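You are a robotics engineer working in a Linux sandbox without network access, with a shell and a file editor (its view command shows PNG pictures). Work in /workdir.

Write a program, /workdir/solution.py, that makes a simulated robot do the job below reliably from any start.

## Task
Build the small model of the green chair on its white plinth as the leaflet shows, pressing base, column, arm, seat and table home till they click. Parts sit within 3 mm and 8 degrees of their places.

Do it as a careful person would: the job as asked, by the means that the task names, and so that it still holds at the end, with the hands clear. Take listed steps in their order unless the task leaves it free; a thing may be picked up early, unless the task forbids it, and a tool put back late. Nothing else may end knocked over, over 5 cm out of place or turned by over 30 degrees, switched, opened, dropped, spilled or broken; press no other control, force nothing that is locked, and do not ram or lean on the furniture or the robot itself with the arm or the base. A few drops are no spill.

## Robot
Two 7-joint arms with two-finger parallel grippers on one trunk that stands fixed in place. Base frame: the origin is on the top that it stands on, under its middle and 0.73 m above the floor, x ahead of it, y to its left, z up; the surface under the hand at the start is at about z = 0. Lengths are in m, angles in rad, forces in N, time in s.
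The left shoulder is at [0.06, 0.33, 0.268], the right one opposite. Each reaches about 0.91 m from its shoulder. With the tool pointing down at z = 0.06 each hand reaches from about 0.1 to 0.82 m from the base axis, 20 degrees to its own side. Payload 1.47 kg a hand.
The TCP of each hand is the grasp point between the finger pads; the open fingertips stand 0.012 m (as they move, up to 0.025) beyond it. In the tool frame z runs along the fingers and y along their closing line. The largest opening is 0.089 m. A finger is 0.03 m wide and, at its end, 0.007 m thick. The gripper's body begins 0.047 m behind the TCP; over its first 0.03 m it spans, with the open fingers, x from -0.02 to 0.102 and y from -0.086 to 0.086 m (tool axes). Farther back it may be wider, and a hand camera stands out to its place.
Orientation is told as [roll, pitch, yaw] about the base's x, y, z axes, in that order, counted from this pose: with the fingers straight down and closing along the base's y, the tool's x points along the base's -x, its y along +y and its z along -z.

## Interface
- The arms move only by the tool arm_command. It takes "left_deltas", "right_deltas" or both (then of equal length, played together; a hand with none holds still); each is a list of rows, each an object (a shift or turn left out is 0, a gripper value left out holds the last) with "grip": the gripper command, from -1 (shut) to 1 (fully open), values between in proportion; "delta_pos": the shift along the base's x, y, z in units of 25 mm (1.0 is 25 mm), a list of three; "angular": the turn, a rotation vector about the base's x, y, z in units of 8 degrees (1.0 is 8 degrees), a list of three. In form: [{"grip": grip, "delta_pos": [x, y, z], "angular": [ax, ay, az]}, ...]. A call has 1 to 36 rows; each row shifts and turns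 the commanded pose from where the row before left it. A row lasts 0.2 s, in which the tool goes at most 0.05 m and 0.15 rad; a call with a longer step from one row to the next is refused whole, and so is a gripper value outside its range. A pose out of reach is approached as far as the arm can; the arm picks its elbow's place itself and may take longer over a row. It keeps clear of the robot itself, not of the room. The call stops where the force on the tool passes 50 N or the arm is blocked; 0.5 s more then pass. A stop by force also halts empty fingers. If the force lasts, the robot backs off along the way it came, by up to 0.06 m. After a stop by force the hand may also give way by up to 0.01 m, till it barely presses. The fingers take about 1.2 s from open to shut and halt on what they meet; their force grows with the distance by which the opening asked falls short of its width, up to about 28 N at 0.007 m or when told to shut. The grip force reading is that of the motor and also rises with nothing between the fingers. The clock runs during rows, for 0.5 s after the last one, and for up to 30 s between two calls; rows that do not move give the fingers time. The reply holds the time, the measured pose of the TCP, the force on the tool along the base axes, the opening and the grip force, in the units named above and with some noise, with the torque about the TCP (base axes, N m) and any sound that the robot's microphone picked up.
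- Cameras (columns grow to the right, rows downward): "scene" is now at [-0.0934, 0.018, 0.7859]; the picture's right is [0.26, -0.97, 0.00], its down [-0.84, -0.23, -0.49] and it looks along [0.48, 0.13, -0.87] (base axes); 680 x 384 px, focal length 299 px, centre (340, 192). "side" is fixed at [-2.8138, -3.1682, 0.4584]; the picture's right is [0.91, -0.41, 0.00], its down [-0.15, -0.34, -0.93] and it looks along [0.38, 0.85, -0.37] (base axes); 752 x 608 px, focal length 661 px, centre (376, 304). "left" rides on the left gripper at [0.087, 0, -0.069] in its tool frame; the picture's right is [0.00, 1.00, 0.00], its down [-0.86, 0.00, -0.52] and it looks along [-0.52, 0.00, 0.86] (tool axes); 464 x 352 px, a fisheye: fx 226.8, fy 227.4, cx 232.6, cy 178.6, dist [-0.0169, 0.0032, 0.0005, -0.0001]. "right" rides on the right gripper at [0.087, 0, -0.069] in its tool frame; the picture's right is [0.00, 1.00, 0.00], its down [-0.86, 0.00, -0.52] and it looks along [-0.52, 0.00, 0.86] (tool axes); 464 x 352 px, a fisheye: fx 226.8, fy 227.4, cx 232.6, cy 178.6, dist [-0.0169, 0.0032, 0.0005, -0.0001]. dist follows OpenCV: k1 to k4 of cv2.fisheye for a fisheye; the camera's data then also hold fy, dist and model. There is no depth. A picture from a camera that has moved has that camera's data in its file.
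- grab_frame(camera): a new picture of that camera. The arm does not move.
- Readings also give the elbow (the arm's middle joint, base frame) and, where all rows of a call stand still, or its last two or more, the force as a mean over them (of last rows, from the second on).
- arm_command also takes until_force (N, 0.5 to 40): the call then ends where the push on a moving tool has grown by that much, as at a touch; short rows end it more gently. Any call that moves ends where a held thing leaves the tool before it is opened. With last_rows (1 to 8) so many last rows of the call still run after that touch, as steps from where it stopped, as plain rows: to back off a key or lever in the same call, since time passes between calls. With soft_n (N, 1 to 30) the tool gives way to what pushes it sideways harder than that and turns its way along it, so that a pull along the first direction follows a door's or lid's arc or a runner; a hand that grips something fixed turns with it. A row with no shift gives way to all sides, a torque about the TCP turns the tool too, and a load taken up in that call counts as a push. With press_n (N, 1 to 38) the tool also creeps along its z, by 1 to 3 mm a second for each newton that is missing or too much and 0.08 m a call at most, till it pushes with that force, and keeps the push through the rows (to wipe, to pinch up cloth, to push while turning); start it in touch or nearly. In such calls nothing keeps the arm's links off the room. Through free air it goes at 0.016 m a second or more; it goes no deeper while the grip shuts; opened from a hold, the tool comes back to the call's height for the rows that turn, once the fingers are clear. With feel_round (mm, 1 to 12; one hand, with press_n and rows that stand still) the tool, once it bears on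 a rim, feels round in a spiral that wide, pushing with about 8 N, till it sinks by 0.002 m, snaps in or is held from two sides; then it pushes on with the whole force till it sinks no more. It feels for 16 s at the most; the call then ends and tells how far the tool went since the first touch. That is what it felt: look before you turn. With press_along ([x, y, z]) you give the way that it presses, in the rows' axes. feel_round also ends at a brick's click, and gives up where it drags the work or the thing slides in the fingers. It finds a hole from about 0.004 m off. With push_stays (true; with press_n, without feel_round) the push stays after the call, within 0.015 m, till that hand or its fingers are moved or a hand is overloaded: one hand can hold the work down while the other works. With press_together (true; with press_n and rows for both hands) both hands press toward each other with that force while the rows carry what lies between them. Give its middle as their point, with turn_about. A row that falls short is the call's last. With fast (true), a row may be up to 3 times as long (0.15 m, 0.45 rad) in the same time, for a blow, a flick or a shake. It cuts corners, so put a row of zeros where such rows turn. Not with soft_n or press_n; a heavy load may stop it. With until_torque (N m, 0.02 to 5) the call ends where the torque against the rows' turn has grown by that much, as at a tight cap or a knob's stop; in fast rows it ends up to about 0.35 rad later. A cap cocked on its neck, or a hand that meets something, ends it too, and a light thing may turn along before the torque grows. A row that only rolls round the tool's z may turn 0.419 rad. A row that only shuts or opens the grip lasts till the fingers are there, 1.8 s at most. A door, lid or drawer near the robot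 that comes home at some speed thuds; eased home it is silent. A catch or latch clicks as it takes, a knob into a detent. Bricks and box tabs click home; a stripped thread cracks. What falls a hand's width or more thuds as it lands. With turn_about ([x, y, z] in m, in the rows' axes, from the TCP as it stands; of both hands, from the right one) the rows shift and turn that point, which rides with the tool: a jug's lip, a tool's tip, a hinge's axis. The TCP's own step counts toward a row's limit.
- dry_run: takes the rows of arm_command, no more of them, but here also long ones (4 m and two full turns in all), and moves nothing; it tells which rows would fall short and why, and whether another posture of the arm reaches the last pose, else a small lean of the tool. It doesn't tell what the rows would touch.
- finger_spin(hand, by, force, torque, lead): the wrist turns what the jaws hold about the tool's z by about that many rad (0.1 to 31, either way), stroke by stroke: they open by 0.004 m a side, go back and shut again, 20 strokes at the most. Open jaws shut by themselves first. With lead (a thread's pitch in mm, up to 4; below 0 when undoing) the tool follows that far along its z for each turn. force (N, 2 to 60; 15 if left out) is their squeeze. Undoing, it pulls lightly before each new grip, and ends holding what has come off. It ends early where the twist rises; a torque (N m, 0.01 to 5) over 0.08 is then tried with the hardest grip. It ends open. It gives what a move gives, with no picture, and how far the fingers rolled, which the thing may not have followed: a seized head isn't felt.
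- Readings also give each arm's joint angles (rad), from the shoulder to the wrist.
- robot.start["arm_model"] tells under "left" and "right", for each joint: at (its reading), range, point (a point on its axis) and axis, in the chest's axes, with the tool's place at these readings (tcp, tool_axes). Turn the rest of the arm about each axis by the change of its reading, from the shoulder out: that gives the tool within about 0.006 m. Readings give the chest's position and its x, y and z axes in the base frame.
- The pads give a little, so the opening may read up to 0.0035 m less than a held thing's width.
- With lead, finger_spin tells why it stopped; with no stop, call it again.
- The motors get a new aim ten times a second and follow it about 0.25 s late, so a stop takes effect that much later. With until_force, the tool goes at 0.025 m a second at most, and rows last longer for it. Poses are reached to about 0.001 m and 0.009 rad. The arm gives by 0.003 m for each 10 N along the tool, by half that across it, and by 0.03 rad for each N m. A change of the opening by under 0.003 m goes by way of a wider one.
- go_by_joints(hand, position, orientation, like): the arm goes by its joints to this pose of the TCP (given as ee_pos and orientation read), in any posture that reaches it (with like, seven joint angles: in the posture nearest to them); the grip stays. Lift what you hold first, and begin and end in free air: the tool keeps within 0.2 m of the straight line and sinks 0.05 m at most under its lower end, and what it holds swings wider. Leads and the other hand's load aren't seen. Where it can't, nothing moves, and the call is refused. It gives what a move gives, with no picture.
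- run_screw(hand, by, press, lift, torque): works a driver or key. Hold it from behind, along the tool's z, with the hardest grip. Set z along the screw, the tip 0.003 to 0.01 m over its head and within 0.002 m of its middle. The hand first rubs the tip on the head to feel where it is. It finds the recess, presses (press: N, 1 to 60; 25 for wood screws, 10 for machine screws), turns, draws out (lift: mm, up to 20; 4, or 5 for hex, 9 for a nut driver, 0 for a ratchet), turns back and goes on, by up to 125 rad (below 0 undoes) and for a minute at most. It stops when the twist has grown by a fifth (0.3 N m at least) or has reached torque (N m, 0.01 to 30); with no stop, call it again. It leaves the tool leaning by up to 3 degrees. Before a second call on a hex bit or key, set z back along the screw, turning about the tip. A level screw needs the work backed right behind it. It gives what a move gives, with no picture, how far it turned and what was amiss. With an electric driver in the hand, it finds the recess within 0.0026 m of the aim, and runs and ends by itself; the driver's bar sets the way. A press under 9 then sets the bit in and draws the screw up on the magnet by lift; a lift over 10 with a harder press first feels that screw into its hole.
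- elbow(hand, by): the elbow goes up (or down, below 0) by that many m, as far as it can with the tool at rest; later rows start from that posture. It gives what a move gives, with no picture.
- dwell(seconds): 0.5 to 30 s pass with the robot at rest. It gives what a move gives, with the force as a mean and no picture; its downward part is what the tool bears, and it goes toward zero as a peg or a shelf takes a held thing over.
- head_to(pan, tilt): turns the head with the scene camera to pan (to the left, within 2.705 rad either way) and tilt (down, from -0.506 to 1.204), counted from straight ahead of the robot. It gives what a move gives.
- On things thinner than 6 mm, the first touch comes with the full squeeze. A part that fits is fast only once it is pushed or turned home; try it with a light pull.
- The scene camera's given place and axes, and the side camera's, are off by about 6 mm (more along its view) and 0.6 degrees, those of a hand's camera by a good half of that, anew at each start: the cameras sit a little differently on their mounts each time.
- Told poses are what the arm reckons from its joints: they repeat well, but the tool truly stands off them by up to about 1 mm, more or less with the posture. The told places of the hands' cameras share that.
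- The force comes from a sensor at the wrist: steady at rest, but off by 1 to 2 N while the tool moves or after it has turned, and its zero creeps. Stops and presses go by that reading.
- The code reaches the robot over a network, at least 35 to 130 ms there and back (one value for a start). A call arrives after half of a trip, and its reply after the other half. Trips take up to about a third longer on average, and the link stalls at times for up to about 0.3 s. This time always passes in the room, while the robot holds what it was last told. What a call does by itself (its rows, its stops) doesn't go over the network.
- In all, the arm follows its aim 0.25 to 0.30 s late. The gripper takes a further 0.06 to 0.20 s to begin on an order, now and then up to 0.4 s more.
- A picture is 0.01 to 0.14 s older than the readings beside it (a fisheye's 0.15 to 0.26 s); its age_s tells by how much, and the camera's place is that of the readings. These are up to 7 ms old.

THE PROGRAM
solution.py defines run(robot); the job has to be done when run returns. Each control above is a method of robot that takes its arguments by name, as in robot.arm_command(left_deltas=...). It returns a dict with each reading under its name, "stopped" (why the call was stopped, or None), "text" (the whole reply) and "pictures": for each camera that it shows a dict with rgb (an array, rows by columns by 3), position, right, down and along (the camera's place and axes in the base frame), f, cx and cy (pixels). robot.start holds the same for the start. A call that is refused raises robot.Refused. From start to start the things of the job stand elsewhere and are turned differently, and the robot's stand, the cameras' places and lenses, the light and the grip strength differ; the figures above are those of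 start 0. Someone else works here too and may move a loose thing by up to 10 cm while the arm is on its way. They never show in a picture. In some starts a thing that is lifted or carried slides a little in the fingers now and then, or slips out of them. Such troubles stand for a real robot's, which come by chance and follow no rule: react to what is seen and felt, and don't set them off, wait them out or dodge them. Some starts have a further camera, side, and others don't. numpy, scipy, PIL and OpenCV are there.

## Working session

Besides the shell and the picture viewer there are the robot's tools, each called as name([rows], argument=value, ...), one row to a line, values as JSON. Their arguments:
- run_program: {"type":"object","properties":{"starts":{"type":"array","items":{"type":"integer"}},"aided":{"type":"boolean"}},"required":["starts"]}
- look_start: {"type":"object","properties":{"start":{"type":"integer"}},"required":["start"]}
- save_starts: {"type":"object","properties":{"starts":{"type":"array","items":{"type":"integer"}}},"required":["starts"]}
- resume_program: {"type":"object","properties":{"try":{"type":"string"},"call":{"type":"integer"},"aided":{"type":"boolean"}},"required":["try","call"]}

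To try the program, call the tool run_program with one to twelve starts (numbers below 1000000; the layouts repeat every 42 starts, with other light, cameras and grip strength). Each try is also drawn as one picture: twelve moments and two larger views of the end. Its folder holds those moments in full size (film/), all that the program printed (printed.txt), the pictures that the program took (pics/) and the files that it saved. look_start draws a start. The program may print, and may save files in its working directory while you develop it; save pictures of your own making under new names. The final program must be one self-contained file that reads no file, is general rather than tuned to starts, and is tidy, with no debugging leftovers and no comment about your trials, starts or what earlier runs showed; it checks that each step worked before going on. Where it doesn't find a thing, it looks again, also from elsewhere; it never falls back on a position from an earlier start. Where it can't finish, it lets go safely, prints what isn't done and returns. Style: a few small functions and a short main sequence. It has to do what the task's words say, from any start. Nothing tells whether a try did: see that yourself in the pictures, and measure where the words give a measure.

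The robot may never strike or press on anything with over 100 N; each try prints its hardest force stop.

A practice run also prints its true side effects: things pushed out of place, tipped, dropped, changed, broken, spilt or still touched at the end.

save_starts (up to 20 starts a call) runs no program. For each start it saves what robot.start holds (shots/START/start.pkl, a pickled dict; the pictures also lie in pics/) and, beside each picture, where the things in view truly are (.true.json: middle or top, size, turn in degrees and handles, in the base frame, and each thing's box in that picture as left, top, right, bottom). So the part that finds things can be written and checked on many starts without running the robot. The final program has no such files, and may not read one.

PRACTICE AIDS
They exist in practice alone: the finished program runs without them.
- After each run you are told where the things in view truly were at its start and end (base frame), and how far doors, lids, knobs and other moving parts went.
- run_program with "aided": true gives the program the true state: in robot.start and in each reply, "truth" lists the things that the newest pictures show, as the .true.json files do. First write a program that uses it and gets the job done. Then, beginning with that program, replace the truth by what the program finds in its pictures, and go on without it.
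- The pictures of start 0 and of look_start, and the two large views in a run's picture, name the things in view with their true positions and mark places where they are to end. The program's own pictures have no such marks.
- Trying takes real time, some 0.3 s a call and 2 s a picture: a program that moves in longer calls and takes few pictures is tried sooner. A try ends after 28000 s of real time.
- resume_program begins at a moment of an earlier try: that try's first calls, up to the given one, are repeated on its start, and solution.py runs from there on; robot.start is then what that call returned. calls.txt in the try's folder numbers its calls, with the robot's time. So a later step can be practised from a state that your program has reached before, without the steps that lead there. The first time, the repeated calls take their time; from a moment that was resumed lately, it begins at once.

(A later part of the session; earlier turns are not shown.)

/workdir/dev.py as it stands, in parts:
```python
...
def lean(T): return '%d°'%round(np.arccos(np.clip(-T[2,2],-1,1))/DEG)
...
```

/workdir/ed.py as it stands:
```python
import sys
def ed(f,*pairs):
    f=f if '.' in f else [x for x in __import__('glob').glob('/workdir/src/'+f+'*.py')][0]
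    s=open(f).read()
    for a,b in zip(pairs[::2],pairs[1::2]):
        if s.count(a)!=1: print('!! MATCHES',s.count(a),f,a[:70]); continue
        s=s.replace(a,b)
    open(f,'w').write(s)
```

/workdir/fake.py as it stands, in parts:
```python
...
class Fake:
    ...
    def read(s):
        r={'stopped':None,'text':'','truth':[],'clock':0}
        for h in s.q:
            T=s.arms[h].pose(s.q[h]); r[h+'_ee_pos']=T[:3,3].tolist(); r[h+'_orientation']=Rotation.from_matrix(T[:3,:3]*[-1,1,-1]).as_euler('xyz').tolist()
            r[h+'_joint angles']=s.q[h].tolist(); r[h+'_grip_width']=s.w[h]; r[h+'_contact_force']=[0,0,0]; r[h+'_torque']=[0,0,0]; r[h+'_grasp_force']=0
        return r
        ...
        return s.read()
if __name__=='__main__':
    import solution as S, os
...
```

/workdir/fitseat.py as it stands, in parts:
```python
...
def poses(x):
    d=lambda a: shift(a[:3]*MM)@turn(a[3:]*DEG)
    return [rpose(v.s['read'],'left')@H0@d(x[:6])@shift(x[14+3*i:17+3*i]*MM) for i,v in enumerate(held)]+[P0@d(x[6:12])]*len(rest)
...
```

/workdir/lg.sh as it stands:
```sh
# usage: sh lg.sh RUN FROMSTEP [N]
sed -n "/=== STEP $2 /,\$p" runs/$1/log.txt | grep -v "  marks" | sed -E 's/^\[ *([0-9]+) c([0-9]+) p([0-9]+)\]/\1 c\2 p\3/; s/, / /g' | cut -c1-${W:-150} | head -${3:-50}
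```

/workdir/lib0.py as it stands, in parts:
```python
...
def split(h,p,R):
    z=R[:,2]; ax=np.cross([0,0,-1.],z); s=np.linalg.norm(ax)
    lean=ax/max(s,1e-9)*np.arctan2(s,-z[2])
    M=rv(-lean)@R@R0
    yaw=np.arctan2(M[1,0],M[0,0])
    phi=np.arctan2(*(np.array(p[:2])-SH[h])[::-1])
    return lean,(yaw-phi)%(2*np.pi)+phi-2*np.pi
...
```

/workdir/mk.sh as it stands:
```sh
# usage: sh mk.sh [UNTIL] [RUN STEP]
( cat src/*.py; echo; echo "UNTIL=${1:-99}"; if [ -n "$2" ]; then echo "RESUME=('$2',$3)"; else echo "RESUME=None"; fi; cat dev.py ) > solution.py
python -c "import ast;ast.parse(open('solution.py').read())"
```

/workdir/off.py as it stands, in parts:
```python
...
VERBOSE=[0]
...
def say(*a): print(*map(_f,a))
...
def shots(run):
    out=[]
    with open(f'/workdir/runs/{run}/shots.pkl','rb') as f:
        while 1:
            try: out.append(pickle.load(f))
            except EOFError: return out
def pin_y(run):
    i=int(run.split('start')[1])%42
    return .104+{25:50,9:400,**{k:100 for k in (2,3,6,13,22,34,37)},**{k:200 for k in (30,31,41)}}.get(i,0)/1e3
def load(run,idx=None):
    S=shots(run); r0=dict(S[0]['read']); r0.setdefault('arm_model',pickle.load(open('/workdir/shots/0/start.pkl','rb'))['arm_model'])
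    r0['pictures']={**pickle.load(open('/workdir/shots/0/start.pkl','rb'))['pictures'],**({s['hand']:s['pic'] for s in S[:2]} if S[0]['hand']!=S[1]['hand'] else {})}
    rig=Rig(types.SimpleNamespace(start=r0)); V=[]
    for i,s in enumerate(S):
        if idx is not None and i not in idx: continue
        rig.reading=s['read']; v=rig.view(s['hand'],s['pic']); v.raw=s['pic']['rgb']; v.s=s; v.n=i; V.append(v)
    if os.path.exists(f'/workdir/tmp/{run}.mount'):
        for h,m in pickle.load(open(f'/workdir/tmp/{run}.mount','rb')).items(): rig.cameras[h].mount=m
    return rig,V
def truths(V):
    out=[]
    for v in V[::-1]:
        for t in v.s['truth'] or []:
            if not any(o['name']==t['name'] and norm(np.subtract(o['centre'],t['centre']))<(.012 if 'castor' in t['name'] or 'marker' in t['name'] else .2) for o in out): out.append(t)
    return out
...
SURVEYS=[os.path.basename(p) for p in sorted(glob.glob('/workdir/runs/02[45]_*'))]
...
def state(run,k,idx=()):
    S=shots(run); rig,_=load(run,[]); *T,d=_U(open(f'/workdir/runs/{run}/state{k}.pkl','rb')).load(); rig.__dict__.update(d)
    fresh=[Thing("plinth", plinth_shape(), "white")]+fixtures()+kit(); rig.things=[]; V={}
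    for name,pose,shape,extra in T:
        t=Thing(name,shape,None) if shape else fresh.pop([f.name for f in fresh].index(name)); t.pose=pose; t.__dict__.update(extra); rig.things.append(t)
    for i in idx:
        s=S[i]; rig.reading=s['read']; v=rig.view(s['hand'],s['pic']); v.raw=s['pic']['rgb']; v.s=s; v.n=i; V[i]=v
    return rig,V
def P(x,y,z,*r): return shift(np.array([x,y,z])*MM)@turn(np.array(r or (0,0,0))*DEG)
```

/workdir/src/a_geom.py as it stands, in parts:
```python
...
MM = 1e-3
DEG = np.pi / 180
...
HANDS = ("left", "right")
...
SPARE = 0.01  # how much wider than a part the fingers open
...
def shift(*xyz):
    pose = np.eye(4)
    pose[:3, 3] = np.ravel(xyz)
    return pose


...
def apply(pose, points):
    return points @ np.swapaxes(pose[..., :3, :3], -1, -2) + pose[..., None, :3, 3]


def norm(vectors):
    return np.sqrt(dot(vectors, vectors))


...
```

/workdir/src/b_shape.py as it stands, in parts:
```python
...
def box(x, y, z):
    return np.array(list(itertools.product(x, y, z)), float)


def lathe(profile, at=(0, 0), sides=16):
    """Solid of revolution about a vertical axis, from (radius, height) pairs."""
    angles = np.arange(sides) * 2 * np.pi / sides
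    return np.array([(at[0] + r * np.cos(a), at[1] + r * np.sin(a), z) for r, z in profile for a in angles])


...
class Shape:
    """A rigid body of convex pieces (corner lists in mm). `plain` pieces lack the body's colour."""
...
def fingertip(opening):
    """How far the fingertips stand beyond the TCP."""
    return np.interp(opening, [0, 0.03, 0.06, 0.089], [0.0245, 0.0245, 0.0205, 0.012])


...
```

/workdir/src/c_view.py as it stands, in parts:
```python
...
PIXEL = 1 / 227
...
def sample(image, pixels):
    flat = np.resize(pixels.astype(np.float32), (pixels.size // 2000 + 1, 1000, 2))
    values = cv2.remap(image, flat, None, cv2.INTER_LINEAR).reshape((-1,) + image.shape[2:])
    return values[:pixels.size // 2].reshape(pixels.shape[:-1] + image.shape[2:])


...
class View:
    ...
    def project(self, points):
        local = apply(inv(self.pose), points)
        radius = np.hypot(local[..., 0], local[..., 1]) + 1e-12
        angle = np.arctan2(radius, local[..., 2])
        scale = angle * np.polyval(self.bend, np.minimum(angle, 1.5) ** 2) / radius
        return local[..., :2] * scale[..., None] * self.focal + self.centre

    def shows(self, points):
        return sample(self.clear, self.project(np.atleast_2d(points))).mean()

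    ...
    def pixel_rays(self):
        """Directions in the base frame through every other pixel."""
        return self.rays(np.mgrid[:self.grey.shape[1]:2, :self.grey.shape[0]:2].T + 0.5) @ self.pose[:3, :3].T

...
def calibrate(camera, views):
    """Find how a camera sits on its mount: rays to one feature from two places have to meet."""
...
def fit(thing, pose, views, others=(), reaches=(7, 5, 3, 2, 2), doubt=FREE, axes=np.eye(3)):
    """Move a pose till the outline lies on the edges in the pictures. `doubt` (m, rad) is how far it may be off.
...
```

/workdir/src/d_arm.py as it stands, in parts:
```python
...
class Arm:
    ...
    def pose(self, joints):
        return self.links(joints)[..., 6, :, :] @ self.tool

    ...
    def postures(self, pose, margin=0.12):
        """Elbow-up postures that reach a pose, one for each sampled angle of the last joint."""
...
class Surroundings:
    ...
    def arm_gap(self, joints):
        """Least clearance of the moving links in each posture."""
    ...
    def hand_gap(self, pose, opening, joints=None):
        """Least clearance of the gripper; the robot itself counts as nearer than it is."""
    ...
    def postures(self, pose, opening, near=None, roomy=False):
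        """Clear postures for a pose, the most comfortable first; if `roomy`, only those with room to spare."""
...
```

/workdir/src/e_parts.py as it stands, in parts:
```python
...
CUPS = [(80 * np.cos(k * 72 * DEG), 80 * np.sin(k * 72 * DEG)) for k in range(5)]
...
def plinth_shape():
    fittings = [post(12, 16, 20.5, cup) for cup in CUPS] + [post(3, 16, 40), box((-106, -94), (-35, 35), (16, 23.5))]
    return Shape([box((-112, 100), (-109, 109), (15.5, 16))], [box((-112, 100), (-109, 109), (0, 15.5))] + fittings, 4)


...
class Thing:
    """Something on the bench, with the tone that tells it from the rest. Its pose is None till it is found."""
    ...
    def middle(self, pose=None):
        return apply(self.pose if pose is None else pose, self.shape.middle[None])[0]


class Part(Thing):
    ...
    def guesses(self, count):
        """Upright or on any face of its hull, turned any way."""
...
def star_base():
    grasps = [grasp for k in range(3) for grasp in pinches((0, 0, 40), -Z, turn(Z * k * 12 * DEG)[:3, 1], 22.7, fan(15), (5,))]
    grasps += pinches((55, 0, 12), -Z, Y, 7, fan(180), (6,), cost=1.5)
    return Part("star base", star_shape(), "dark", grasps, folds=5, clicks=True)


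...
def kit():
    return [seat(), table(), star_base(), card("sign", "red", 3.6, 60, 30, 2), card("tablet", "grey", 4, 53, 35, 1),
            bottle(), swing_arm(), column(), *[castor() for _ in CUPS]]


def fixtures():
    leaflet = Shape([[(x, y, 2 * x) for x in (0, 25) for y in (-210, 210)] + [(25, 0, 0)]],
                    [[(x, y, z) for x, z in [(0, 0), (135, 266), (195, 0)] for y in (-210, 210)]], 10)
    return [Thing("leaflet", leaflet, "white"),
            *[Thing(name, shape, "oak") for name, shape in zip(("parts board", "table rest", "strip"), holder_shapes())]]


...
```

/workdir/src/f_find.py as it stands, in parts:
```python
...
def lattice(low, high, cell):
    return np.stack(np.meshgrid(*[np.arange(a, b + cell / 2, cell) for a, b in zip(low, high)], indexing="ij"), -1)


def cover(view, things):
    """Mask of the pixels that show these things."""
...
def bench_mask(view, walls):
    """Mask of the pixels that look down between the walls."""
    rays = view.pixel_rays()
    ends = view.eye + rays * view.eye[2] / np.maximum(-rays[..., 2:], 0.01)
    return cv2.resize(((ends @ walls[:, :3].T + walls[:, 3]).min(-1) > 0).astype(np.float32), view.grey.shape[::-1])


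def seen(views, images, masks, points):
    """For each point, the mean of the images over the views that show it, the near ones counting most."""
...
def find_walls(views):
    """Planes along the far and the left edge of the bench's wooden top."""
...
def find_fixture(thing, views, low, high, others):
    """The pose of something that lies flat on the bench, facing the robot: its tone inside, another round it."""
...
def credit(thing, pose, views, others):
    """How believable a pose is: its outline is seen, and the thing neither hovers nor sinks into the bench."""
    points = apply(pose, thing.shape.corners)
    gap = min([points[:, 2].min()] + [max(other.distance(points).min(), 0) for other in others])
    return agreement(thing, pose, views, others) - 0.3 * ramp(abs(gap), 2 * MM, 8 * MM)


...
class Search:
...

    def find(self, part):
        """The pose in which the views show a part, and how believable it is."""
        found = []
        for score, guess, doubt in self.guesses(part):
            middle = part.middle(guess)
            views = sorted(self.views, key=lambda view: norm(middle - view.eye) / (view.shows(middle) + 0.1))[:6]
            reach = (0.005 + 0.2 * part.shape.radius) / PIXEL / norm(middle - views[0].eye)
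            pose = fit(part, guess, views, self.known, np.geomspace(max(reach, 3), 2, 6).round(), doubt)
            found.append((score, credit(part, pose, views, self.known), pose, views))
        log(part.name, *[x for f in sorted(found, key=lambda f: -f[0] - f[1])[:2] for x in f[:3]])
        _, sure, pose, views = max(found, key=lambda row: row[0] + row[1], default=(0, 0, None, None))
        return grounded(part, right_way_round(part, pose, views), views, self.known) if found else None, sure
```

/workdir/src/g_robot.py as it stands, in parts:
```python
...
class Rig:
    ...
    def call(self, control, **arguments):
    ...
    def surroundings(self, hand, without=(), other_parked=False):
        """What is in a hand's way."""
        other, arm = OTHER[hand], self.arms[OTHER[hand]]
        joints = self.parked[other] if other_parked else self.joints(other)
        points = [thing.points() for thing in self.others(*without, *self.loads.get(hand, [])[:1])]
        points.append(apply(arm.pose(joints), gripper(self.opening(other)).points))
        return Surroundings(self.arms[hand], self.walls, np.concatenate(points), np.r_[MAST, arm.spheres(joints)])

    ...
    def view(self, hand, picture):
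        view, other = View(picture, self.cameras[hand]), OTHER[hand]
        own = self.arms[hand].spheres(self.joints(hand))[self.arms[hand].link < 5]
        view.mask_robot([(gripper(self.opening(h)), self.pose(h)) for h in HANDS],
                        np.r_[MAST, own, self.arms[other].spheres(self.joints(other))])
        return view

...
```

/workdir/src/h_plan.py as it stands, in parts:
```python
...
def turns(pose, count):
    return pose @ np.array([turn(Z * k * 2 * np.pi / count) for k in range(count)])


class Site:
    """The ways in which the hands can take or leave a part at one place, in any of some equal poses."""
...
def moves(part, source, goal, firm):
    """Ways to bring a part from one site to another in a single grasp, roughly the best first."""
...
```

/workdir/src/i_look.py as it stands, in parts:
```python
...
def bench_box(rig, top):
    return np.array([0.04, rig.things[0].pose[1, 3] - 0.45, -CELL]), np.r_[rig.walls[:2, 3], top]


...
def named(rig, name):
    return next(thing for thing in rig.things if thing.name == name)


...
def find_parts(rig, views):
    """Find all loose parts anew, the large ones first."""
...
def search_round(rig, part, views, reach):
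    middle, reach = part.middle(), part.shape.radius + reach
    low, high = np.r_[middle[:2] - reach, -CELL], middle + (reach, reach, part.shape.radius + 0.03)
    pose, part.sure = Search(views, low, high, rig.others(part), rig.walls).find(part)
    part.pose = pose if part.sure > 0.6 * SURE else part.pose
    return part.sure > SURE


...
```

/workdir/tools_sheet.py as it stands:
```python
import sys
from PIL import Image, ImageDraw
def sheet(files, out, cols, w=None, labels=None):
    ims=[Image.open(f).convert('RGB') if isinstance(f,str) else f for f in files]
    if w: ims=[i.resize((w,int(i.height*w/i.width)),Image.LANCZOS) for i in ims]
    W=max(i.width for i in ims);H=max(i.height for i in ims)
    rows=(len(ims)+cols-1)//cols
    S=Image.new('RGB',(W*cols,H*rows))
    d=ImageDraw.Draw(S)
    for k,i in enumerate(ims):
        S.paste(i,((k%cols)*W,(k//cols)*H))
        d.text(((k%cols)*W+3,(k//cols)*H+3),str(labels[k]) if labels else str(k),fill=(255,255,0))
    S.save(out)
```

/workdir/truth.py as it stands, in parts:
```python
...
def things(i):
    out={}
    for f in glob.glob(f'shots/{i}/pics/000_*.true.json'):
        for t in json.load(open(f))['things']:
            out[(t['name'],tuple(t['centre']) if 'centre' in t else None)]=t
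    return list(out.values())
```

View /workdir/tmp/a.png

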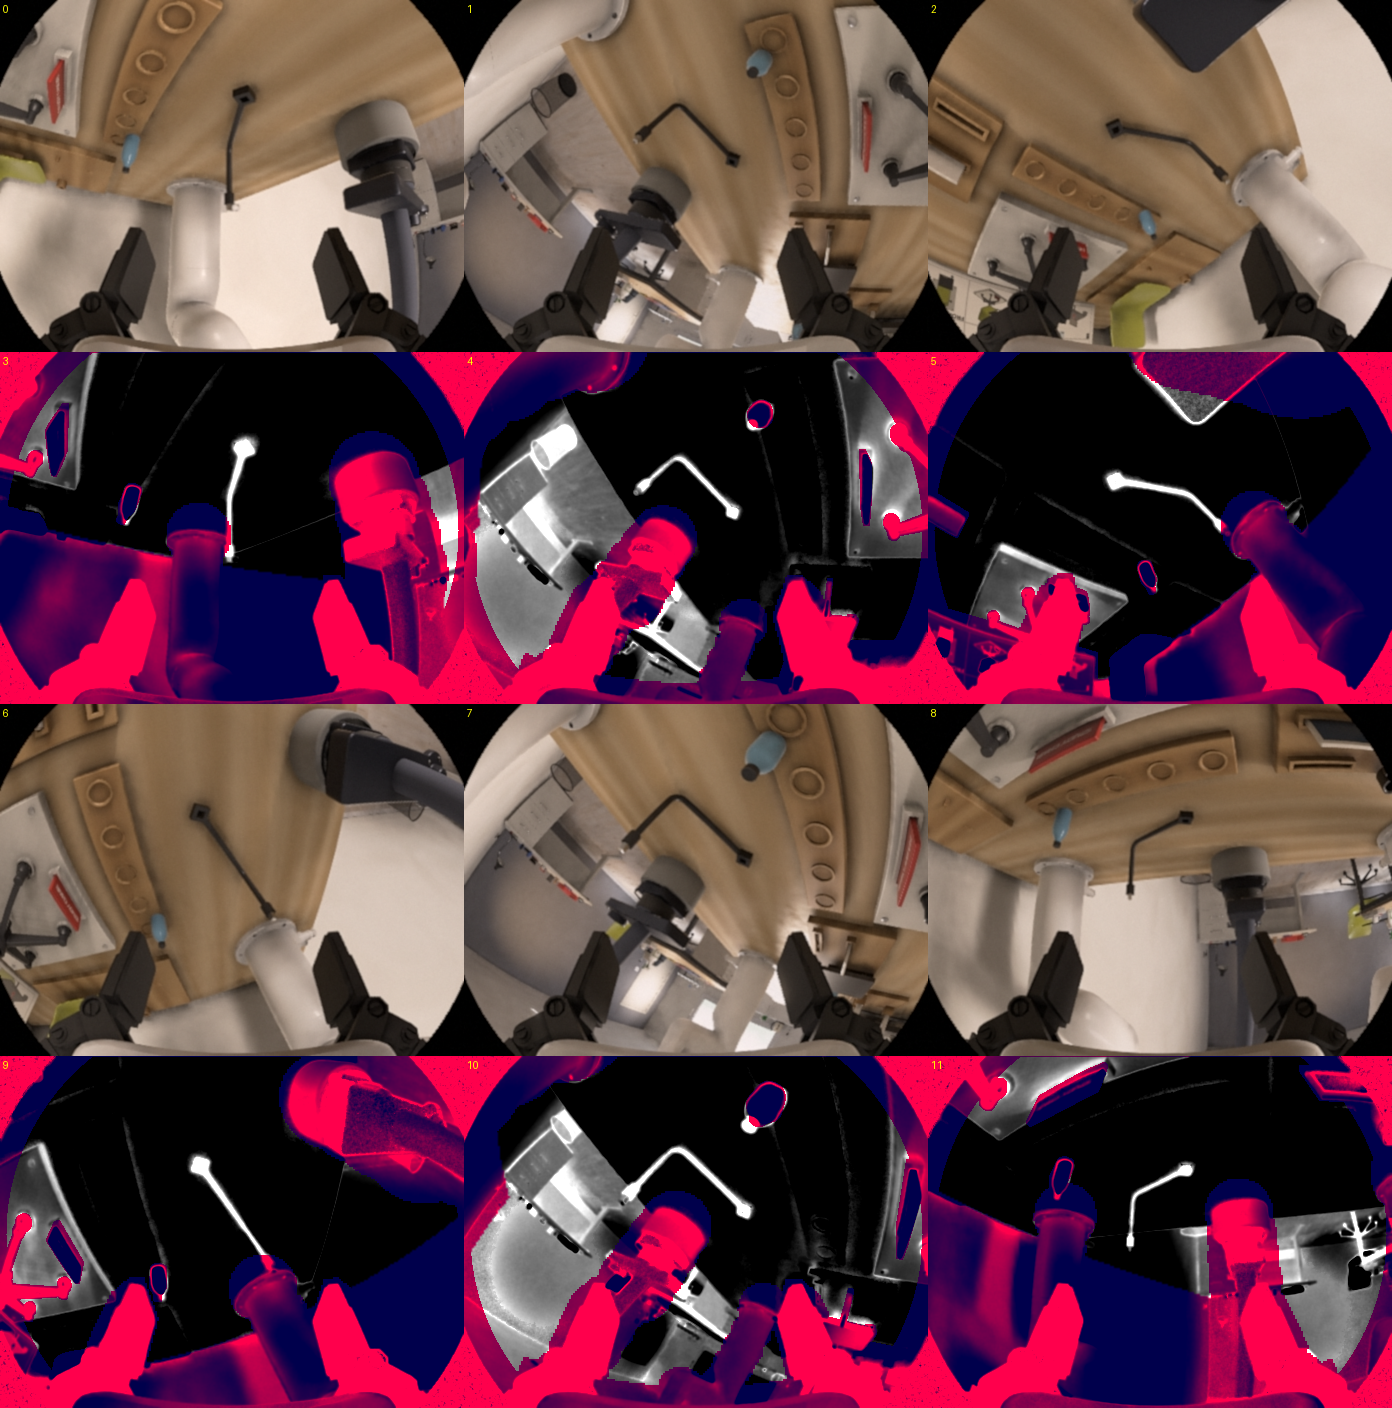

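```bash
cd /workdir && python - <<'E'
from ed import ed
ed('f','''    """Mask of the pixels that look down between the walls."""
    rays = view.pixel_rays()
''','''    """Mask of the pixels that look down between the walls and the robot."""
    rays, walls = view.pixel_rays(), np.r_[walls, [[1, 0, 0, 0.04]]]
''','''        self.masks = [view.clear * bench_mask(view, walls) * (1 - cover(view, hiding)) for view in views]
''','''        self.masks = [(view.clear * (1 - cover(view, hiding)), bench_mask(view, walls)) for view in views]
''','''        """How well each cell matches a tone. Only cells that look promising at a glance are worked out."""
''','''        """How well each cell matches a tone; beyond the bench only a mismatch counts. A coarse glance comes first."""
''','''            spread = [cv2.dilate(image, np.ones((9, 9))) for image in images]
            glance = seen(self.views, spread, self.masks,''','''            masks = [shown * np.maximum(bench, image < 0.3) for image, (shown, bench) in zip(images, self.masks)]
            spread = [cv2.dilate(image, np.ones((9, 9))) for image in images]
            glance = seen(self.views, spread, masks,''',"seen(self.views, images, self.masks,","seen(self.views, images, masks,")
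E
cat > tmp/t1.py <<'E'
import sys; sys.path.insert(0,'/workdir')
from off import *
VERBOSE[0]=1
for k,idx in [(8,[31,32,33]),(8,[34,35,36,37]),(8,[38,39,40])]*2:
    rig,V=state('036_start0',k,idx); V=list(V.values())
    c=named(rig,'swing arm'); t=time.time()
    search_round(rig,c,V,.02); print(time.time()-t)
E
python tmp/t1.py
cat > tfind.py <<'E'
# offline survey on recorded scan pictures; saves tmp/RUN.found
from off import *
def tilt(T): return round(np.arccos(np.clip(T[2,2],-1,1))/DEG)
VERBOSE[0]='-v' in sys.argv
def report(things,TR):
    out=[]
    for p in things:
        if not isinstance(p,Part): continue
        if p.pose is None: out.append(p.name+' NONE'); continue
        c=[t_ for t_ in TR if t_['name'].endswith(p.name)]
        c=min(c,key=lambda c:norm(c['centre']-p.middle())); e=(p.middle()-c['centre'])*1e3
        if p.name=='star base': e=np.array([norm((p.pose[:3,3]-c['centre'])[:2])*1e3-7.7,0,e[2]])
        tt=tilt(p.pose) if p.name!='sign' else min(tilt(p.pose),180-tilt(p.pose))
        ok=norm(e)<4.5 and abs(tt-c['tilt'])<(25 if p.name=='castor' else 8)
        if not ok or p.sure<.6: out.append('%s %.2f%s'%(p.name,p.sure,'' if ok else ' BAD %s t%d/%d'%(e.round().astype(int).tolist(),tt,c['tilt'])))
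    return ' | '.join(out)
if __name__=='__main__':
  for run in [a for a in sys.argv[1:] if a!='-v'] or SURVEYS:
    rig,V=load(run,range(24)); TR=truths(V); t0=time.time()
    if not os.path.exists(f'/workdir/tmp/{run}.mount'):
        for c in rig.cameras.values(): calibrate(c,V)
        pickle.dump({h:c.mount for h,c in rig.cameras.items()},open(f'/workdir/tmp/{run}.mount','wb'))
    rig.walls=find_walls(V); plinth=Thing('plinth',plinth_shape(),'white',shift(.41,pin_y(run),0)); rig.things=[plinth]
    low,high=bench_box(rig,0)
    for t in fixtures(): t.pose,_=find_fixture(t,V,low,high-.03*X,rig.things); rig.things.append(t)
    rig.things+=kit(); find_parts(rig,V)
    pickle.dump([(t.name,t.pose,t.shape.corners/MM if t.tone is None else None) for t in rig.things]+[rig.walls],open(f'tmp/{run}.found','wb'))
    print(run,round(time.time()-t0),report(rig.things,TR),flush=True)
E
ls runs | tr '\n' ' '
```

```text
swing arm 0.4719 0.9749 <[151.6, 60.0, 0.4] [-0.5, -2.3, -26.9]> 0.3965 0.9742 <[151.6, 60.0, 0.4] [-0.4, -2.3, -26.9]>
1.9181976318359375
swing arm 0.3988 0.4269 <[112.1, 142.6, -0.5] [-2.3, -4.1, 151.6]> 0.3198 0.4425 <[112.5, 141.3, -0.6] [-3.2, -4.1, 152.1]>
1.9332890510559082
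swing arm 0.4548 0.9678 <[151.6, 60.0, 0.4] [-0.4, -2.2, -27.0]> 0.4084 0.9656 <[151.6, 60.0, 0.4] [-0.4, -2.2, -27.1]>
1.2728667259216309
swing arm 0.4834 0.9754 <[151.6, 60.0, 0.4] [-0.4, -2.3, -26.9]> 0.4285 0.9766 <[151.6, 60.0, 0.4] [-0.5, -2.3, -26.9]>
1.4928224086761475
swing arm 0.3244 0.9826 <[151.2, 60.8, 0.3] [-0.4, -2.4, -27.1]> 0.4233 0.4269 <[112.1, 142.6, -0.5] [-2.3, -4.1, 151.6]>
1.4710144996643066
swing arm 0.4254 0.9661 <[151.6, 60.0, 0.4] [-0.4, -2.2, -27.0]> 0.4103 0.3527 <[110.8, 143.1, -2.3] [-0.3, 2.1, 152.6]>
1.259713888168335
002_start1 005_start0 006_start0 007_start0 008_start0 009_start0 010_start0 011_start0 012_start0 013_start0 014_start0 015_start0 016_start0 017_start0 018_start0 019_start0 020_start0 021_start0 022_start0 023_start0 024_start10 024_start24 024_start5 024_start9 025_start13 025_start15 025_start21 025_start23 025_start25 025_start30 025_start36 025_start39 025_start48 025_start75 026_start0 027_start0 028_start0 029_start0 030_start0 031_start0 032_start0 033_start0 034_start0 035_start0 036_start0 
```

```bash
cd /workdir && python - <<'E'
from ed import ed
ed('f','''    def find(self, part):
        """The pose in which the views show a part, and how believable it is."""
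        found = []
        for score, guess, doubt in self.guesses(part):
            middle = part.middle(guess)
            views = sorted(self.views, key=lambda view: norm(middle - view.eye) / (view.shows(middle) + 0.1))[:6]
            reach = (0.005 + 0.2 * part.shape.radius) / PIXEL / norm(middle - views[0].eye)
            pose = fit(part, guess, views, self.known, np.geomspace(max(reach, 3), 2, 6).round(), doubt)
            found.append((score, credit(part, pose, views, self.known), pose, views))
''','''    def fitted(self, part, score, guess, doubt):
        middle = part.middle(guess)
        views = sorted(self.views, key=lambda view: norm(middle - view.eye) / (view.shows(middle) + 0.1))[:6]
        reach = (0.005 + 0.2 * part.shape.radius) / PIXEL / norm(middle - views[0].eye)
        pose = fit(part, guess, views, self.known, np.geomspace(max(reach, 3), 2, 6).round(), doubt)
        return score, credit(part, pose, views, self.known), pose, views

    def find(self, part):
        """The pose in which the views show a part, and how believable it is."""
        found = []
        for _ in range(3):
            if all(row[1] < 0.65 for row in found):
                found += [self.fitted(part, *guess) for guess in self.guesses(part)]
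''')
E
(OMP_NUM_THREADS=1 python tfind.py > tmp/tfind.txt 2>&1 &) 
cat > tmp/t1.py <<'E'
import sys; sys.path.insert(0,'/workdir')
from off import *
rig,V=state('036_start0',8,[63])
part=named(rig,'swing arm'); part.pose=P(151.6,60,.4,-.5,-2.3,-26.9); part.target=P(409.3,104,111.3)
rooms = {hand: rig.surroundings(hand, [part], other_parked=True) for hand in HANDS}
src=Site(rooms,part,turns(part.pose,1)); goal=Site(rooms,part,turns(part.target,1))
for i,g in enumerate(part.grasps[:30]):
    o=[]
    for h in HANDS:
        for s in (src,goal):
            tool=s.poses[0]@g.pose; r=rooms[h]; w=g.width+SPARE
            Q=r.arm.postures(tool)
            o.append('%s gap %.1f n%d ag%.0f ok%d st%d'%(h[0],r.hand_gap(tool,w)*1e3,len(Q),r.arm_gap(Q).max()*1e3 if len(Q) else -99,len(list(r.postures(tool,w))),bool(s.station(h,i))))
    if i%3==1: print(i,lean(g.pose),g.pose[:3,0],' | '.join(o))
E
python tmp/t1.py
```

```text
Traceback (most recent call last):
  File "/workdir/tmp/t1.py", line 14, in <module>
    if i%3==1: print(i,lean(g.pose),g.pose[:3,0],' | '.join(o))
                       ^^^^
NameError: name 'lean' is not defined. Did you mean: 'len'?
```

```bash
cd /workdir && echo "def lean(T): return '%d°'%round(np.arccos(np.clip(-T[2,2],-1,1))/DEG)" >> off.py && python tmp/t1.py
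```

```text
1 20° [ 0.75 -0.56 -0.34] l gap -2.1 n65 ag59 ok0 st0 | l gap 11.2 n85 ag113 ok8 st1 | r gap -2.1 n14 ag64 ok0 st0 | r gap 11.2 n60 ag156 ok8 st1
4 10° [ 0.79 -0.59 -0.17] l gap -3.1 n64 ag47 ok0 st0 | l gap 2.5 n64 ag126 ok8 st0 | r gap -3.1 n34 ag60 ok0 st0 | r gap 2.5 n64 ag154 ok8 st0
7 10° [-0.79  0.59  0.17] l gap -3.1 n47 ag47 ok0 st0 | l gap 2.5 n44 ag127 ok3 st0 | r gap -3.1 n45 ag59 ok0 st0 | r gap 2.5 n64 ag154 ok8 st0
10 0° [ 0.8 -0.6  0. ] l gap -0.0 n52 ag57 ok0 st0 | l gap 2.5 n72 ag120 ok8 st0 | r gap -0.0 n35 ag44 ok0 st0 | r gap 2.5 n56 ag151 ok8 st0
13 0° [-0.8  0.6  0. ] l gap -0.0 n43 ag57 ok0 st0 | l gap 2.5 n49 ag122 ok5 st0 | r gap -0.0 n46 ag44 ok0 st0 | r gap 2.5 n57 ag151 ok8 st0
16 10° [ 0.79 -0.59  0.17] l gap -1.3 n12 ag13 ok0 st0 | l gap 4.4 n65 ag115 ok8 st1 | r gap -1.3 n36 ag6 ok0 st0 | r gap 4.4 n52 ag148 ok8 st1
19 10° [-0.79  0.59 -0.17] l gap -1.3 n11 ag13 ok0 st0 | l gap 4.4 n52 ag115 ok6 st1 | r gap -1.3 n47 ag6 ok0 st0 | r gap 4.4 n53 ag148 ok8 st1
22 20° [-0.75  0.56 -0.34] l gap -2.5 n6 ag21 ok0 st0 | l gap 5.2 n54 ag105 ok7 st1 | r gap -2.5 n45 ag-39 ok0 st0 | r gap 5.2 n51 ag146 ok8 st1
25 90° [ 0.8 -0.6  0. ] l gap -93.9 n21 ag-100 ok0 st0 | l gap 9.0 n31 ag31 ok7 st1 | r gap -93.9 n4 ag-100 ok0 st0 | r gap 9.0 n16 ag31 ok3 st1
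28 90° [-0.99  0.12  0.  ] l gap -71.7 n24 ag-50 ok0 st0 | l gap 4.8 n37 ag32 ok7 st1 | r gap -71.7 n31 ag-50 ok0 st0 | r gap 4.8 n44 ag32 ok8 st1
```

```bash
cd /workdir && cat > tmp/t1.py <<'E'
import sys; sys.path.insert(0,'/workdir')
from off import *
S=shots('034_start0'); print(len(S))
rig,V=state('034_start0',0,range(4,len(S)))
pl=rig.things[0]; ims=[]
for (cx,cy),z in [(c,20.5) for c in CUPS]+[((0,0),40)]+[((-100,22),23.5),((-100,-22),23.5)]:
    g=lattice((-16,-16,0),(16,16,0),.1)[::-1,::-1,0]; pts=apply(pl.pose,(g+[cx,cy,z])*MM); c=pts[160,160]
    vs=sorted([v for v in V.values() if v.shows(c)>.9],key=lambda v:norm(v.eye-c))[:8]
    im=np.mean([sample(v.rgb,v.project(pts)) for v in vs],0); im=((im-im.min())/np.ptp(im)*255).astype(np.uint8).copy()
    for r in (30,90,120): 
        for a in range(0,360,10): cv2.circle(im,(int(160+r*np.cos(a*DEG)),int(160+r*np.sin(a*DEG))),0,(255,0,0),1)
    ims.append(Image.fromarray(im))
sheet(ims,'tmp/a.png',4)
E
python tmp/t1.py; cat tmp/tfind.txt
```

```text
165
024_start10 32 
```

View /workdir/tmp/a.png

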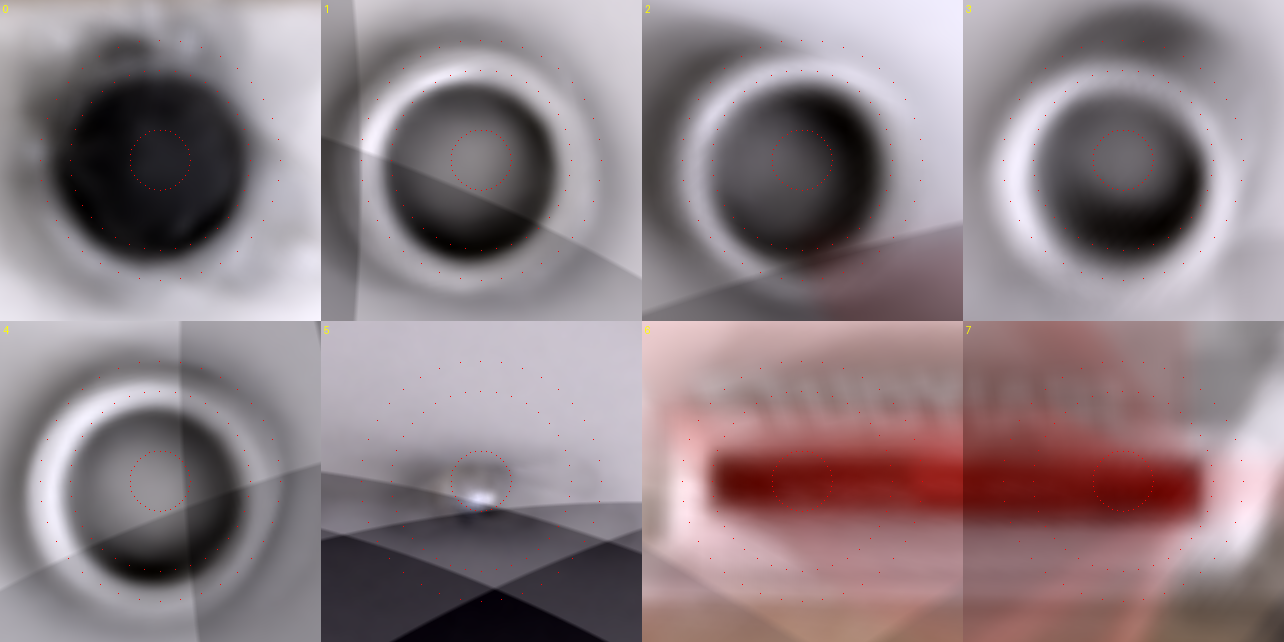

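```bash
cd /workdir && python - <<'E'
from ed import ed
ed('f','''@functools.cache
def probes(''','''def centred_on_cups(pose, views):
    """Shift the plinth's pose till the bright rims of its cups lie round their shaded insides."""
    ring = lathe([(1, 0)], sides=24) + np.c_[CUPS, np.zeros(len(CUPS))][:, None] * 0
    offsets, scores = lattice((-3, -3, 0), (3, 3, 0), 0.15).reshape(-1, 3) * MM, 0
    for view, (radius, sign) in itertools.product(views, [(10, 1), (7.6, -1)]):
        points = np.concatenate([lathe([(radius, 20.5)], cup) for cup in CUPS]) * MM
        pixels = view.project(apply(pose, points + offsets[:, None]))
        scores += sign * sample(view.rgb[..., 1], pixels) @ sample(view.clear, pixels).min(0)
    return pose @ shift(offsets[np.argmax(scores)])


@functools.cache
def probes(''','''    ring = lathe([(1, 0)], sides=24) + np.c_[CUPS, np.zeros(len(CUPS))][:, None] * 0
''','')
ed('e',"box((-106, -94), (-35, 35), (16, 23.5))","box((-105, -93), (-35, 35), (16, 23.5))",
"Shape([box((-112, 100), (-109, 109), (15.5, 16))], [box((-112, 100), (-109, 109), (0, 15.5))]","Shape([box((-111, 101), (-109, 109), (15.5, 16))], [box((-111, 101), (-109, 109), (0, 15.5))]",
'("sign", "plinth", (-100, 0, 16))','("sign", "plinth", (-99.2, 0, 15.5))','("star base", "plinth", (0, 0, 32))','("star base", "plinth", (0, 0, 31))','(0, 0, 17.3)','(0, 0, 18.3)')
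ed('b','''    half, tip = opening_mm / 2, fingertip(opening_mm * MM) / MM
''','''    """The gripper without the very tips of its fingers, which may come to touch what a part lies on."""
    half, tip = opening_mm / 2, fingertip(opening_mm * MM) / MM - 1.5
''')
E
cat > tmp/t1.py <<'E'
import sys; sys.path.insert(0,'/workdir')
from off import *
rig,V=state('034_start0',0,range(0,28)); V=list(V.values()); pl=rig.things[0]
for vs in (V[:24],V[4:14],V[14:24],V[24:],V): t=time.time(); say(centred_on_cups(pl.pose,vs),time.time()-t)
for run in SURVEYS[::2]:
    rig,V=load(run,range(24)); p=shift(.41,pin_y(run),0)
    say(run,*[(centred_on_cups(p,vs)-p)[:2,3]*1e3 for vs in (V,V[4:14],V[14:24])])
E
OMP_NUM_THREADS=1 python tmp/t1.py; cat tmp/tfind.txt
```

```text
<[409.2, 103.2, -0.0] [0.0, -0.0, -0.0]> 0.5949
<[409.0, 102.9, -0.0] [0.0, -0.0, -0.0]> 0.2788
<[409.3, 103.5, -0.0] [0.0, -0.0, -0.0]> 0.2605
<[409.2, 102.8, -0.0] [0.0, -0.0, -0.0]> 0.09929
<[409.2, 103.1, -0.0] [0.0, -0.0, -0.0]> 0.7255
024_start10 [-1.5, -0.75] [-1.5, -0.75] [-1.65, -0.6]
024_start5 [-1.5, -1.65] [-2.25, -0.45] [-0.9, -2.4]
025_start13 [-0.75, -2.25] [-0.75, -2.25] [-0.75, -2.1]
025_start21 [-0.9, -1.5] [-2.1, -1.65] [0.15, -1.35]
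025_start25 [-1.2, -1.8] [-1.65, -1.95] [-0.6, -1.5]
025_start36 [-0.6, -1.35] [-0.6, -1.05] [-0.75, -1.5]
025_start48 [-1.5, -0.6] [-1.65, -0.45] [-1.35, -0.6]
024_start10 32 
024_start24 36 table 0.70 BAD [25, 1, -1] t0/0
```

```bash
cd /workdir && python - <<'E'
import re
s=open('src/f_find.py').read()
a=s.index('def centred_on_cups'); b=s.index('@functools.cache\ndef probes')
open('src/f_find.py','w').write(s[:a]+s[b:])
E
sed -i 's/shift(.41,pin_y/shift(.409,pin_y/' tfind.py
sh mk.sh 99 036_start0 8; cat tmp/tfind.txt
```

```text
024_start10 32 
024_start24 36 table 0.70 BAD [25, 1, -1] t0/0
024_start5 30 bottle 0.53 BAD [-1, 0, -19] t180/0
```

resume_program(try="036_start0", call=545, aided=true)

```text
start 0: the program ran to its end; ended at 1393 s after 236 calls; force stops 0; side effects: none; picture: runs/037_start0/film.png
truly, at the start (base frame, m): model castor middle [0.177, 0.325, 0.011], turned -102.0 degrees; model castor middle [0.279, 0.225, 0.011], turned 33.0 degrees; model castor middle [0.163, -0.056, 0.011], turned -21.0 degrees; model castor middle [0.239, 0.105, 0.024], turned 111.0 degrees; model castor middle [0.157, 0.253, 0.011], turned -165.0 degrees; model tablet middle [0.276, -0.086, 0.03], turned -90.0 degrees; model bottle middle [0.224, 0.179, 0.035], turned -9.0 degrees; model sign middle [0.228, -0.086, 0.027], turned -90.0 degrees; model star base middle [0.439, -0.164, 0.022], turned -93.0 degrees; model column middle [0.34, 0.443, 0.051], turned -91.0 degrees; model swing arm middle [0.128, 0.104, 0.043], turned -117.0 degrees; model seat middle [0.445, 0.361, 0.077], turned -91.0 degrees; model table middle [0.272, -0.216, 0.027], turned -90.0 degrees; leaflet middle [0.635, 0.104, 0.133], turned -90.0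 degrees; model parts board middle [0.377, 0.372, 0.014], turned -91.0 degrees; castor strip middle [0.239, 0.104, 0.007], turned -90.0 degrees
truly, at the end (base frame, m): model castor middle [0.434, 0.18, 0.027], turned 33.0 degrees; model castor middle [0.489, 0.104, 0.027], turned -16.0 degrees; model tablet middle [0.276, -0.086, 0.03], turned -90.0 degrees; model bottle middle [0.224, 0.18, 0.035], turned -10.0 degrees; model sign middle [0.31, 0.104, 0.031], turned 90.0 degrees; model star base middle [0.417, 0.104, 0.054], turned -90.0 degrees; model swing arm middle [0.372, 0.137, 0.155], turned -91.0 degrees; model seat middle [0.417, 0.108, 0.179], turned -91.0 degrees; model table middle [0.272, -0.216, 0.027], turned -90.0 degrees; lamp post middle [0.434, -0.401, 0.097], turned -90.0 degrees
Stopped, as the seat does not go into its place. Not built in: seat, table, tablet, bottle
```

```bash
cd /workdir && W=200 sh lg.sh 037_start0 8 100; cat tmp/tfind.txt
```

```text
247 c0 p0 === STEP 8 swing arm cpu 1.788
264 c11 p3 swing arm 0.4183 0.96 <[151.4 60.1 0.4] [-0.5 -2.3 -26.9]> 0.401 0.9593 <[151.4 60.1 0.4] [-0.5 -2.3 -26.9]>
265 c11 p3 move swing arm True 1.374 left take 1.023 8° leave 0.03043 10° 0 <[-27.3 20.5 26.8] [-167.2 55.7 14.6]> <[409.3 104.1 111.4] [0.0 -0.0 -0.0]>
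276 c18 p4 pregrasp 0.7198 [0.2 0.3 0.3] t2/2
282 c21 p4 width 0.0068 0.0068
304 c33 p7 in hand 0.8549 0.8574 <[-0.2 -0.8 -0.4] [-0.7 0.5 0.1]>
304 c33 p7    vs truth [0.4 -0.1 0.4] t1/0 parent [0.396 -0.438 0.052]
312 c35 p7 heard snap
312 c35 p7 lowered [0.33 -0.645 0.349] [-0.9 0.0 0.4]
331 c48 p10 check 0.9156 [0.2 -0.7 1.1] t2/3
331 c48 p10 sits? swing arm [-1.717 1.277 1.302] 2.429
331 c48 p10 === STEP 9 seat cpu 6.369
348 c60 p13 seat 0.6826 0.9354 <[438.9 362.0 17.8] [-0.1 -0.2 -0.3]> 0.6826 0.9315 <[438.9 362.0 17.8] [-0.1 -0.2 -0.4]>
348 c60 p13 move seat True 0.3181 left take 0.2219 17° leave 0.09626 18° 0 <[76.8 0.0 116.1] [-117.7 -117.7 18.3]> <[407.3 105.6 121.4] [0.0 -0.0 -0.0]>
355 c66 p14 pregrasp 0.6734 [-1.0 1.1 0.8] t0/0
358 c69 p14 width 0.005 0.005
373 c80 p17 in hand 0.6802 0.8566 <[-1.0 1.1 -1.0] [0.2 0.0 -0.1]>
373 c80 p17    vs truth [0.2 0.5 -0.5] t0/0 parent [0.018 0.555 -0.378]
377 c82 p17 lowered [0.224 -1.165 -0.619] [0.9 -0.7 1.3]
379 c83 p17 heard snap
379 c83 p17 pressed 3 {} [0.024 -1.165 -1.419] [2.7 -0.2 2.5] None
388 c93 p20 check 0.8328 [-0.1 0.7 0.6] t2/3
388 c93 p20 sits? seat [3.354 0.408 -0.489] 2.499
406 c105 p23 seat 0.601 0.8086 <[411.3 105.8 120.0] [-1.6 1.4 -0.8]> 0.5723 0.8089 <[411.3 105.7 120.0] [-1.7 1.4 -0.8]>
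406 c105 p23 move seat True 0.2098 left take 0.1135 19° leave 0.09626 18° 0 <[76.8 0.0 116.1] [-117.7 -117.7 18.3]> <[407.3 105.6 121.4] [0.0 -0.0 -0.0]>
414 c110 p24 pregrasp 0.6616 [0.2 0.4 -0.2] t2/3
418 c113 p24 width 0.005 0.005
430 c123 p27 in hand 0.643 0.6615 <[-0.1 -0.0 -0.5] [0.2 -0.5 0.1]>
430 c123 p27    vs truth [-0.4 0.1 -1.4] t0/0 parent [-0.134 0.159 0.216]
434 c125 p27 lowered [0.578 -0.49 -1.518] [0.0 0.1 -0.4]
436 c126 p27 pressed 3 {} [0.978 -0.69 -1.918] [1.4 0.0 2.1] None
438 c127 p27 pressed 5 {} [1.778 -0.69 -3.218] [1.5 0.7 3.3] None
440 c128 p27 pressed 8 {} [2.078 -0.79 -3.618] [2.7 0.9 6.7] None
452 c138 p30 in hand 0.7467 0.741 <[-0.3 -0.6 0.1] [-0.1 0.6 0.4]>
452 c138 p30    vs truth [0.3 -0.5 -1.1] t0/0 parent [0.218 -0.398 0.273]
457 c140 p30 lowered [0.489 -0.438 -1.604] [0.6 -0.7 0.8]
459 c141 p30 pressed 3 {} [0.889 -0.538 -2.004] [1.1 -0.7 2.3] None
460 c142 p30 pressed 5 {} [0.989 -0.138 -3.104] [1.8 -0.6 3.7] None
462 c143 p30 pressed 8 {} [1.989 -0.438 -3.804] [2.5 -0.6 6.7] None
473 c152 p33 in hand 0.8042 0.8308 <[0.8 -0.6 0.5] [-0.9 -0.8 -0.4]>
473 c152 p33    vs truth [0.6 0.8 -0.1] t1/1 parent [0.477 -0.34 0.333]
480 c154 p33 lowered [0.863 0.168 -0.634] [0.7 -0.3 0.7]
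483 c155 p33 pressed 3 {} [0.563 -0.532 -0.634] [2.1 -0.4 2.1] None
484 c156 p33 pressed 5 {} [1.263 -0.432 -2.334] [2.5 -0.1 4.0] None
487 c157 p33 pressed 8 {} [2.063 -0.132 -2.634] [3.3 -0.3 6.4] None
496 c163 p33 FAILED the seat does not go into its place
509 c174 p36 seat 0.6104 0.8058 <[410.1 105.9 119.6] [-1.8 1.3 -1.1]> 0.5969 0.811 <[410.1 106.0 119.6] [-1.9 1.3 -1.2]>
509 c174 p36 move seat True 0.2397 left take 0.1123 19° leave 0.09626 18° 0 <[76.8 0.0 116.1] [-117.7 -117.7 18.3]> <[407.3 105.6 121.4] [0.0 -0.0 -0.0]>
516 c180 p37 pregrasp 0.6376 [-1.1 0.7 0.4] t2/2
518 c183 p37 width 0.005 0.005
533 c194 p40 in hand 0.7524 0.7724 <[0.7 -0.1 0.2] [0.2 -0.7 0.2]>
533 c194 p40    vs truth [0.7 -0.3 -0.9] t0/0 parent [-0.443 0.017 0.286]
536 c195 p40 lowered [0.418 -0.528 21.876] [0.8 -0.3 -0.3]
555 c196 p40 pressed 3 {'feel_round': 4} [5.618 -1.228 -4.224] [1.9 -0.6 3.4] None
556 c197 p40 pressed 5 {} [5.918 -1.028 -4.524] [2.8 -0.6 4.5] None
558 c198 p40 pressed 8 {} [6.718 -1.128 -5.124] [3.4 -0.6 7.7] None
570 c207 p43 in hand 0.7889 0.8222 <[-0.4 -0.3 0.4] [-0.9 0.6 0.1]>
570 c207 p43    vs truth [0.2 1.1 -0.7] t1/2 parent [0.83 -0.17 0.253]
575 c209 p43 lowered [1.12 -0.337 -1.216] [1.0 -0.7 1.7]
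577 c210 p43 pressed 3 {} [1.02 -0.537 -1.216] [1.2 -0.4 2.1] None
579 c211 p43 pressed 5 {} [0.72 -0.737 -1.816] [2.2 -0.3 3.3] None
581 c212 p43 pressed 8 {} [2.22 -0.237 -3.316] [3.4 -0.3 7.0] None
593 c222 p46 in hand 0.6538 0.7217 <[0.5 -1.1 -0.5] [0.2 -0.4 0.5]>
593 c222 p46    vs truth [0.7 0.5 -0.4] t0/0 parent [0.493 -0.54 -0.201]
598 c224 p46 lowered [0.626 -0.393 -0.992] [1.2 0.2 0.0]
599 c225 p46 pressed 3 {} [0.226 -0.893 -1.092] [2.0 0.4 2.4] None
601 c226 p46 pressed 5 {} [0.426 -0.993 -2.392] [2.5 0.0 4.1] None
603 c227 p46 pressed 8 {} [1.526 -1.093 -2.892] [3.0 0.2 6.7] None
613 c234 p46 FAILED the seat does not go into its place
615 c236 p46 END cpu 34.5
024_start10 32 
024_start24 36 table 0.70 BAD [25, 1, -1] t0/0
024_start5 30 bottle 0.53 BAD [-1, 0, -19] t180/0
024_start9 38 swing arm 0.43 BAD [-6, 13, 0] t2/2 | column 0.54
025_start13 36 
025_start15 39 column 0.54 | castor 0.82 BAD [195, 68, -6] t90/0 | castor 0.32 BAD [176, 73, -2] t90/0
025_start21 38 
025_start23 36 swing arm 0.51 BAD [-10, -14, 0] t77/91 | castor 0.88 BAD [176, 22, 9] t90/0
025_start25 30 
025_start30 29 
025_start36 32 
025_start39 33 bottle 0.39 BAD [-2, 13, -12] t108/0 | column 0.55 | castor 0.92 BAD [3, -1, 3] t0/129
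025_start48 33 swing arm 0.49 BAD [-13, -1, 0] t10/1
025_start75 42 bottle 0.49 BAD [0, 1, -5] t132/0
```

```bash
cd /workdir && cat > tr.py <<'E'
# usage: python tr.py RUN name...   prints changes of the true places
import sys,pickle,numpy as np
def shots(run):
    with open(f'/workdir/runs/{run}/shots.pkl','rb') as f:
        while 1:
            try: yield pickle.load(f)
            except EOFError: return
last={}
for i,s in enumerate(shots(sys.argv[1])):
    for t in s['truth'] or []:
        n=t['name'].replace('model ','')
        if any(a in n for a in sys.argv[2:]):
            r=(*[round(x*1e3) for x in t['centre']],t.get('yaw'),t.get('tilt'))
            if r not in last.setdefault(n,[])[-(6 if n=='castor' else 1):]: last[n].append(r); print(i,n,r,end='; ')
print()
E
python tr.py 037_start0 star column arm seat; echo; python tr.py 023_start0 star column arm seat table; python - <<'E'
import sys; sys.argv=['','037_start0']
exec(open('/workdir/tr.py').read().split('last={}')[0])
print([t for t in list(shots('037_start0'))[9]['truth'] if 'arm' in t['name'] or 'star' in t['name']])
E
```

```text
0 star base (417, 104, 54, -90.0, 0); 0 column (409, 104, 90, 90.0, 0); 0 swing arm (128, 104, 43, -117.0, 2); 0 seat (445, 361, 77, -91.0, 0); 4 swing arm (370, 134, 199, -90.0, 0); 7 column (408, 105, 90, 90.0, 3); 7 swing arm (367, 136, 154, -90.0, 3); 14 seat (412, 107, 226, -90.0, 0); 17 column (410, 105, 90, 90.0, 3); 17 swing arm (373, 136, 157, -90.0, 3); 17 seat (418, 107, 180, -91.0, 3); 24 column (406, 105, 137, 90.0, 0); 24 swing arm (367, 135, 203, -90.0, 0); 24 seat (412, 106, 228, -90.0, 0); 27 column (408, 104, 132, 91.0, 0); 27 swing arm (368, 133, 198, -89.0, 0); 27 seat (413, 105, 223, -90.0, 0); 30 column (408, 105, 131, 90.0, 1); 30 swing arm (368, 134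, 197, -90.0, 1); 30 seat (412, 105, 222, -90.0, 1); 33 column (410, 105, 89, 89.0, 2); 33 swing arm (373, 136, 155, -91.0, 2); 33 seat (418, 107, 179, -91.0, 2); 37 column (407, 105, 137, 90.0, 0); 37 swing arm (368, 134, 203, -90.0, 0); 37 seat (412, 106, 228, -90.0, 0); 40 column (409, 104, 132, 93.0, 2); 40 swing arm (370, 129, 200, -87.0, 2); 40 seat (416, 102, 223, -87.0, 2); 41 swing arm (369, 129, 200, -87.0, 2); 43 column (408, 105, 132, 90.0, 0); 43 swing arm (368, 133, 198, -90.0, 0); 43 seat (412, 104, 223, -90.0, 0); 44 column (407, 104, 132, 90.0, 0); 44 swing arm (368, 133, 199, -90.0, 0); 

[{'name': 'model star base', 'centre': [0.417, 0.104, 0.054], 'size': [0.164, 0.157, 0.044], 'yaw': -90.0, 'tilt': 0, 'foot_top_z': [0.032, 0.076]}, {'name': 'model swing arm', 'centre': [0.367, 0.136, 0.154], 'size': [0.074, 0.094, 0.089], 'yaw': -90.0, 'tilt': 3, 'foot_top_z': [0.107, 0.202]}]Traceback (most recent call last):
  File "/workdir/tr.py", line 10, in <module>
    for t in s['truth'] or []:
             ~^^^^^^^^^
TypeError: list indices must be integers or slices, not str
```

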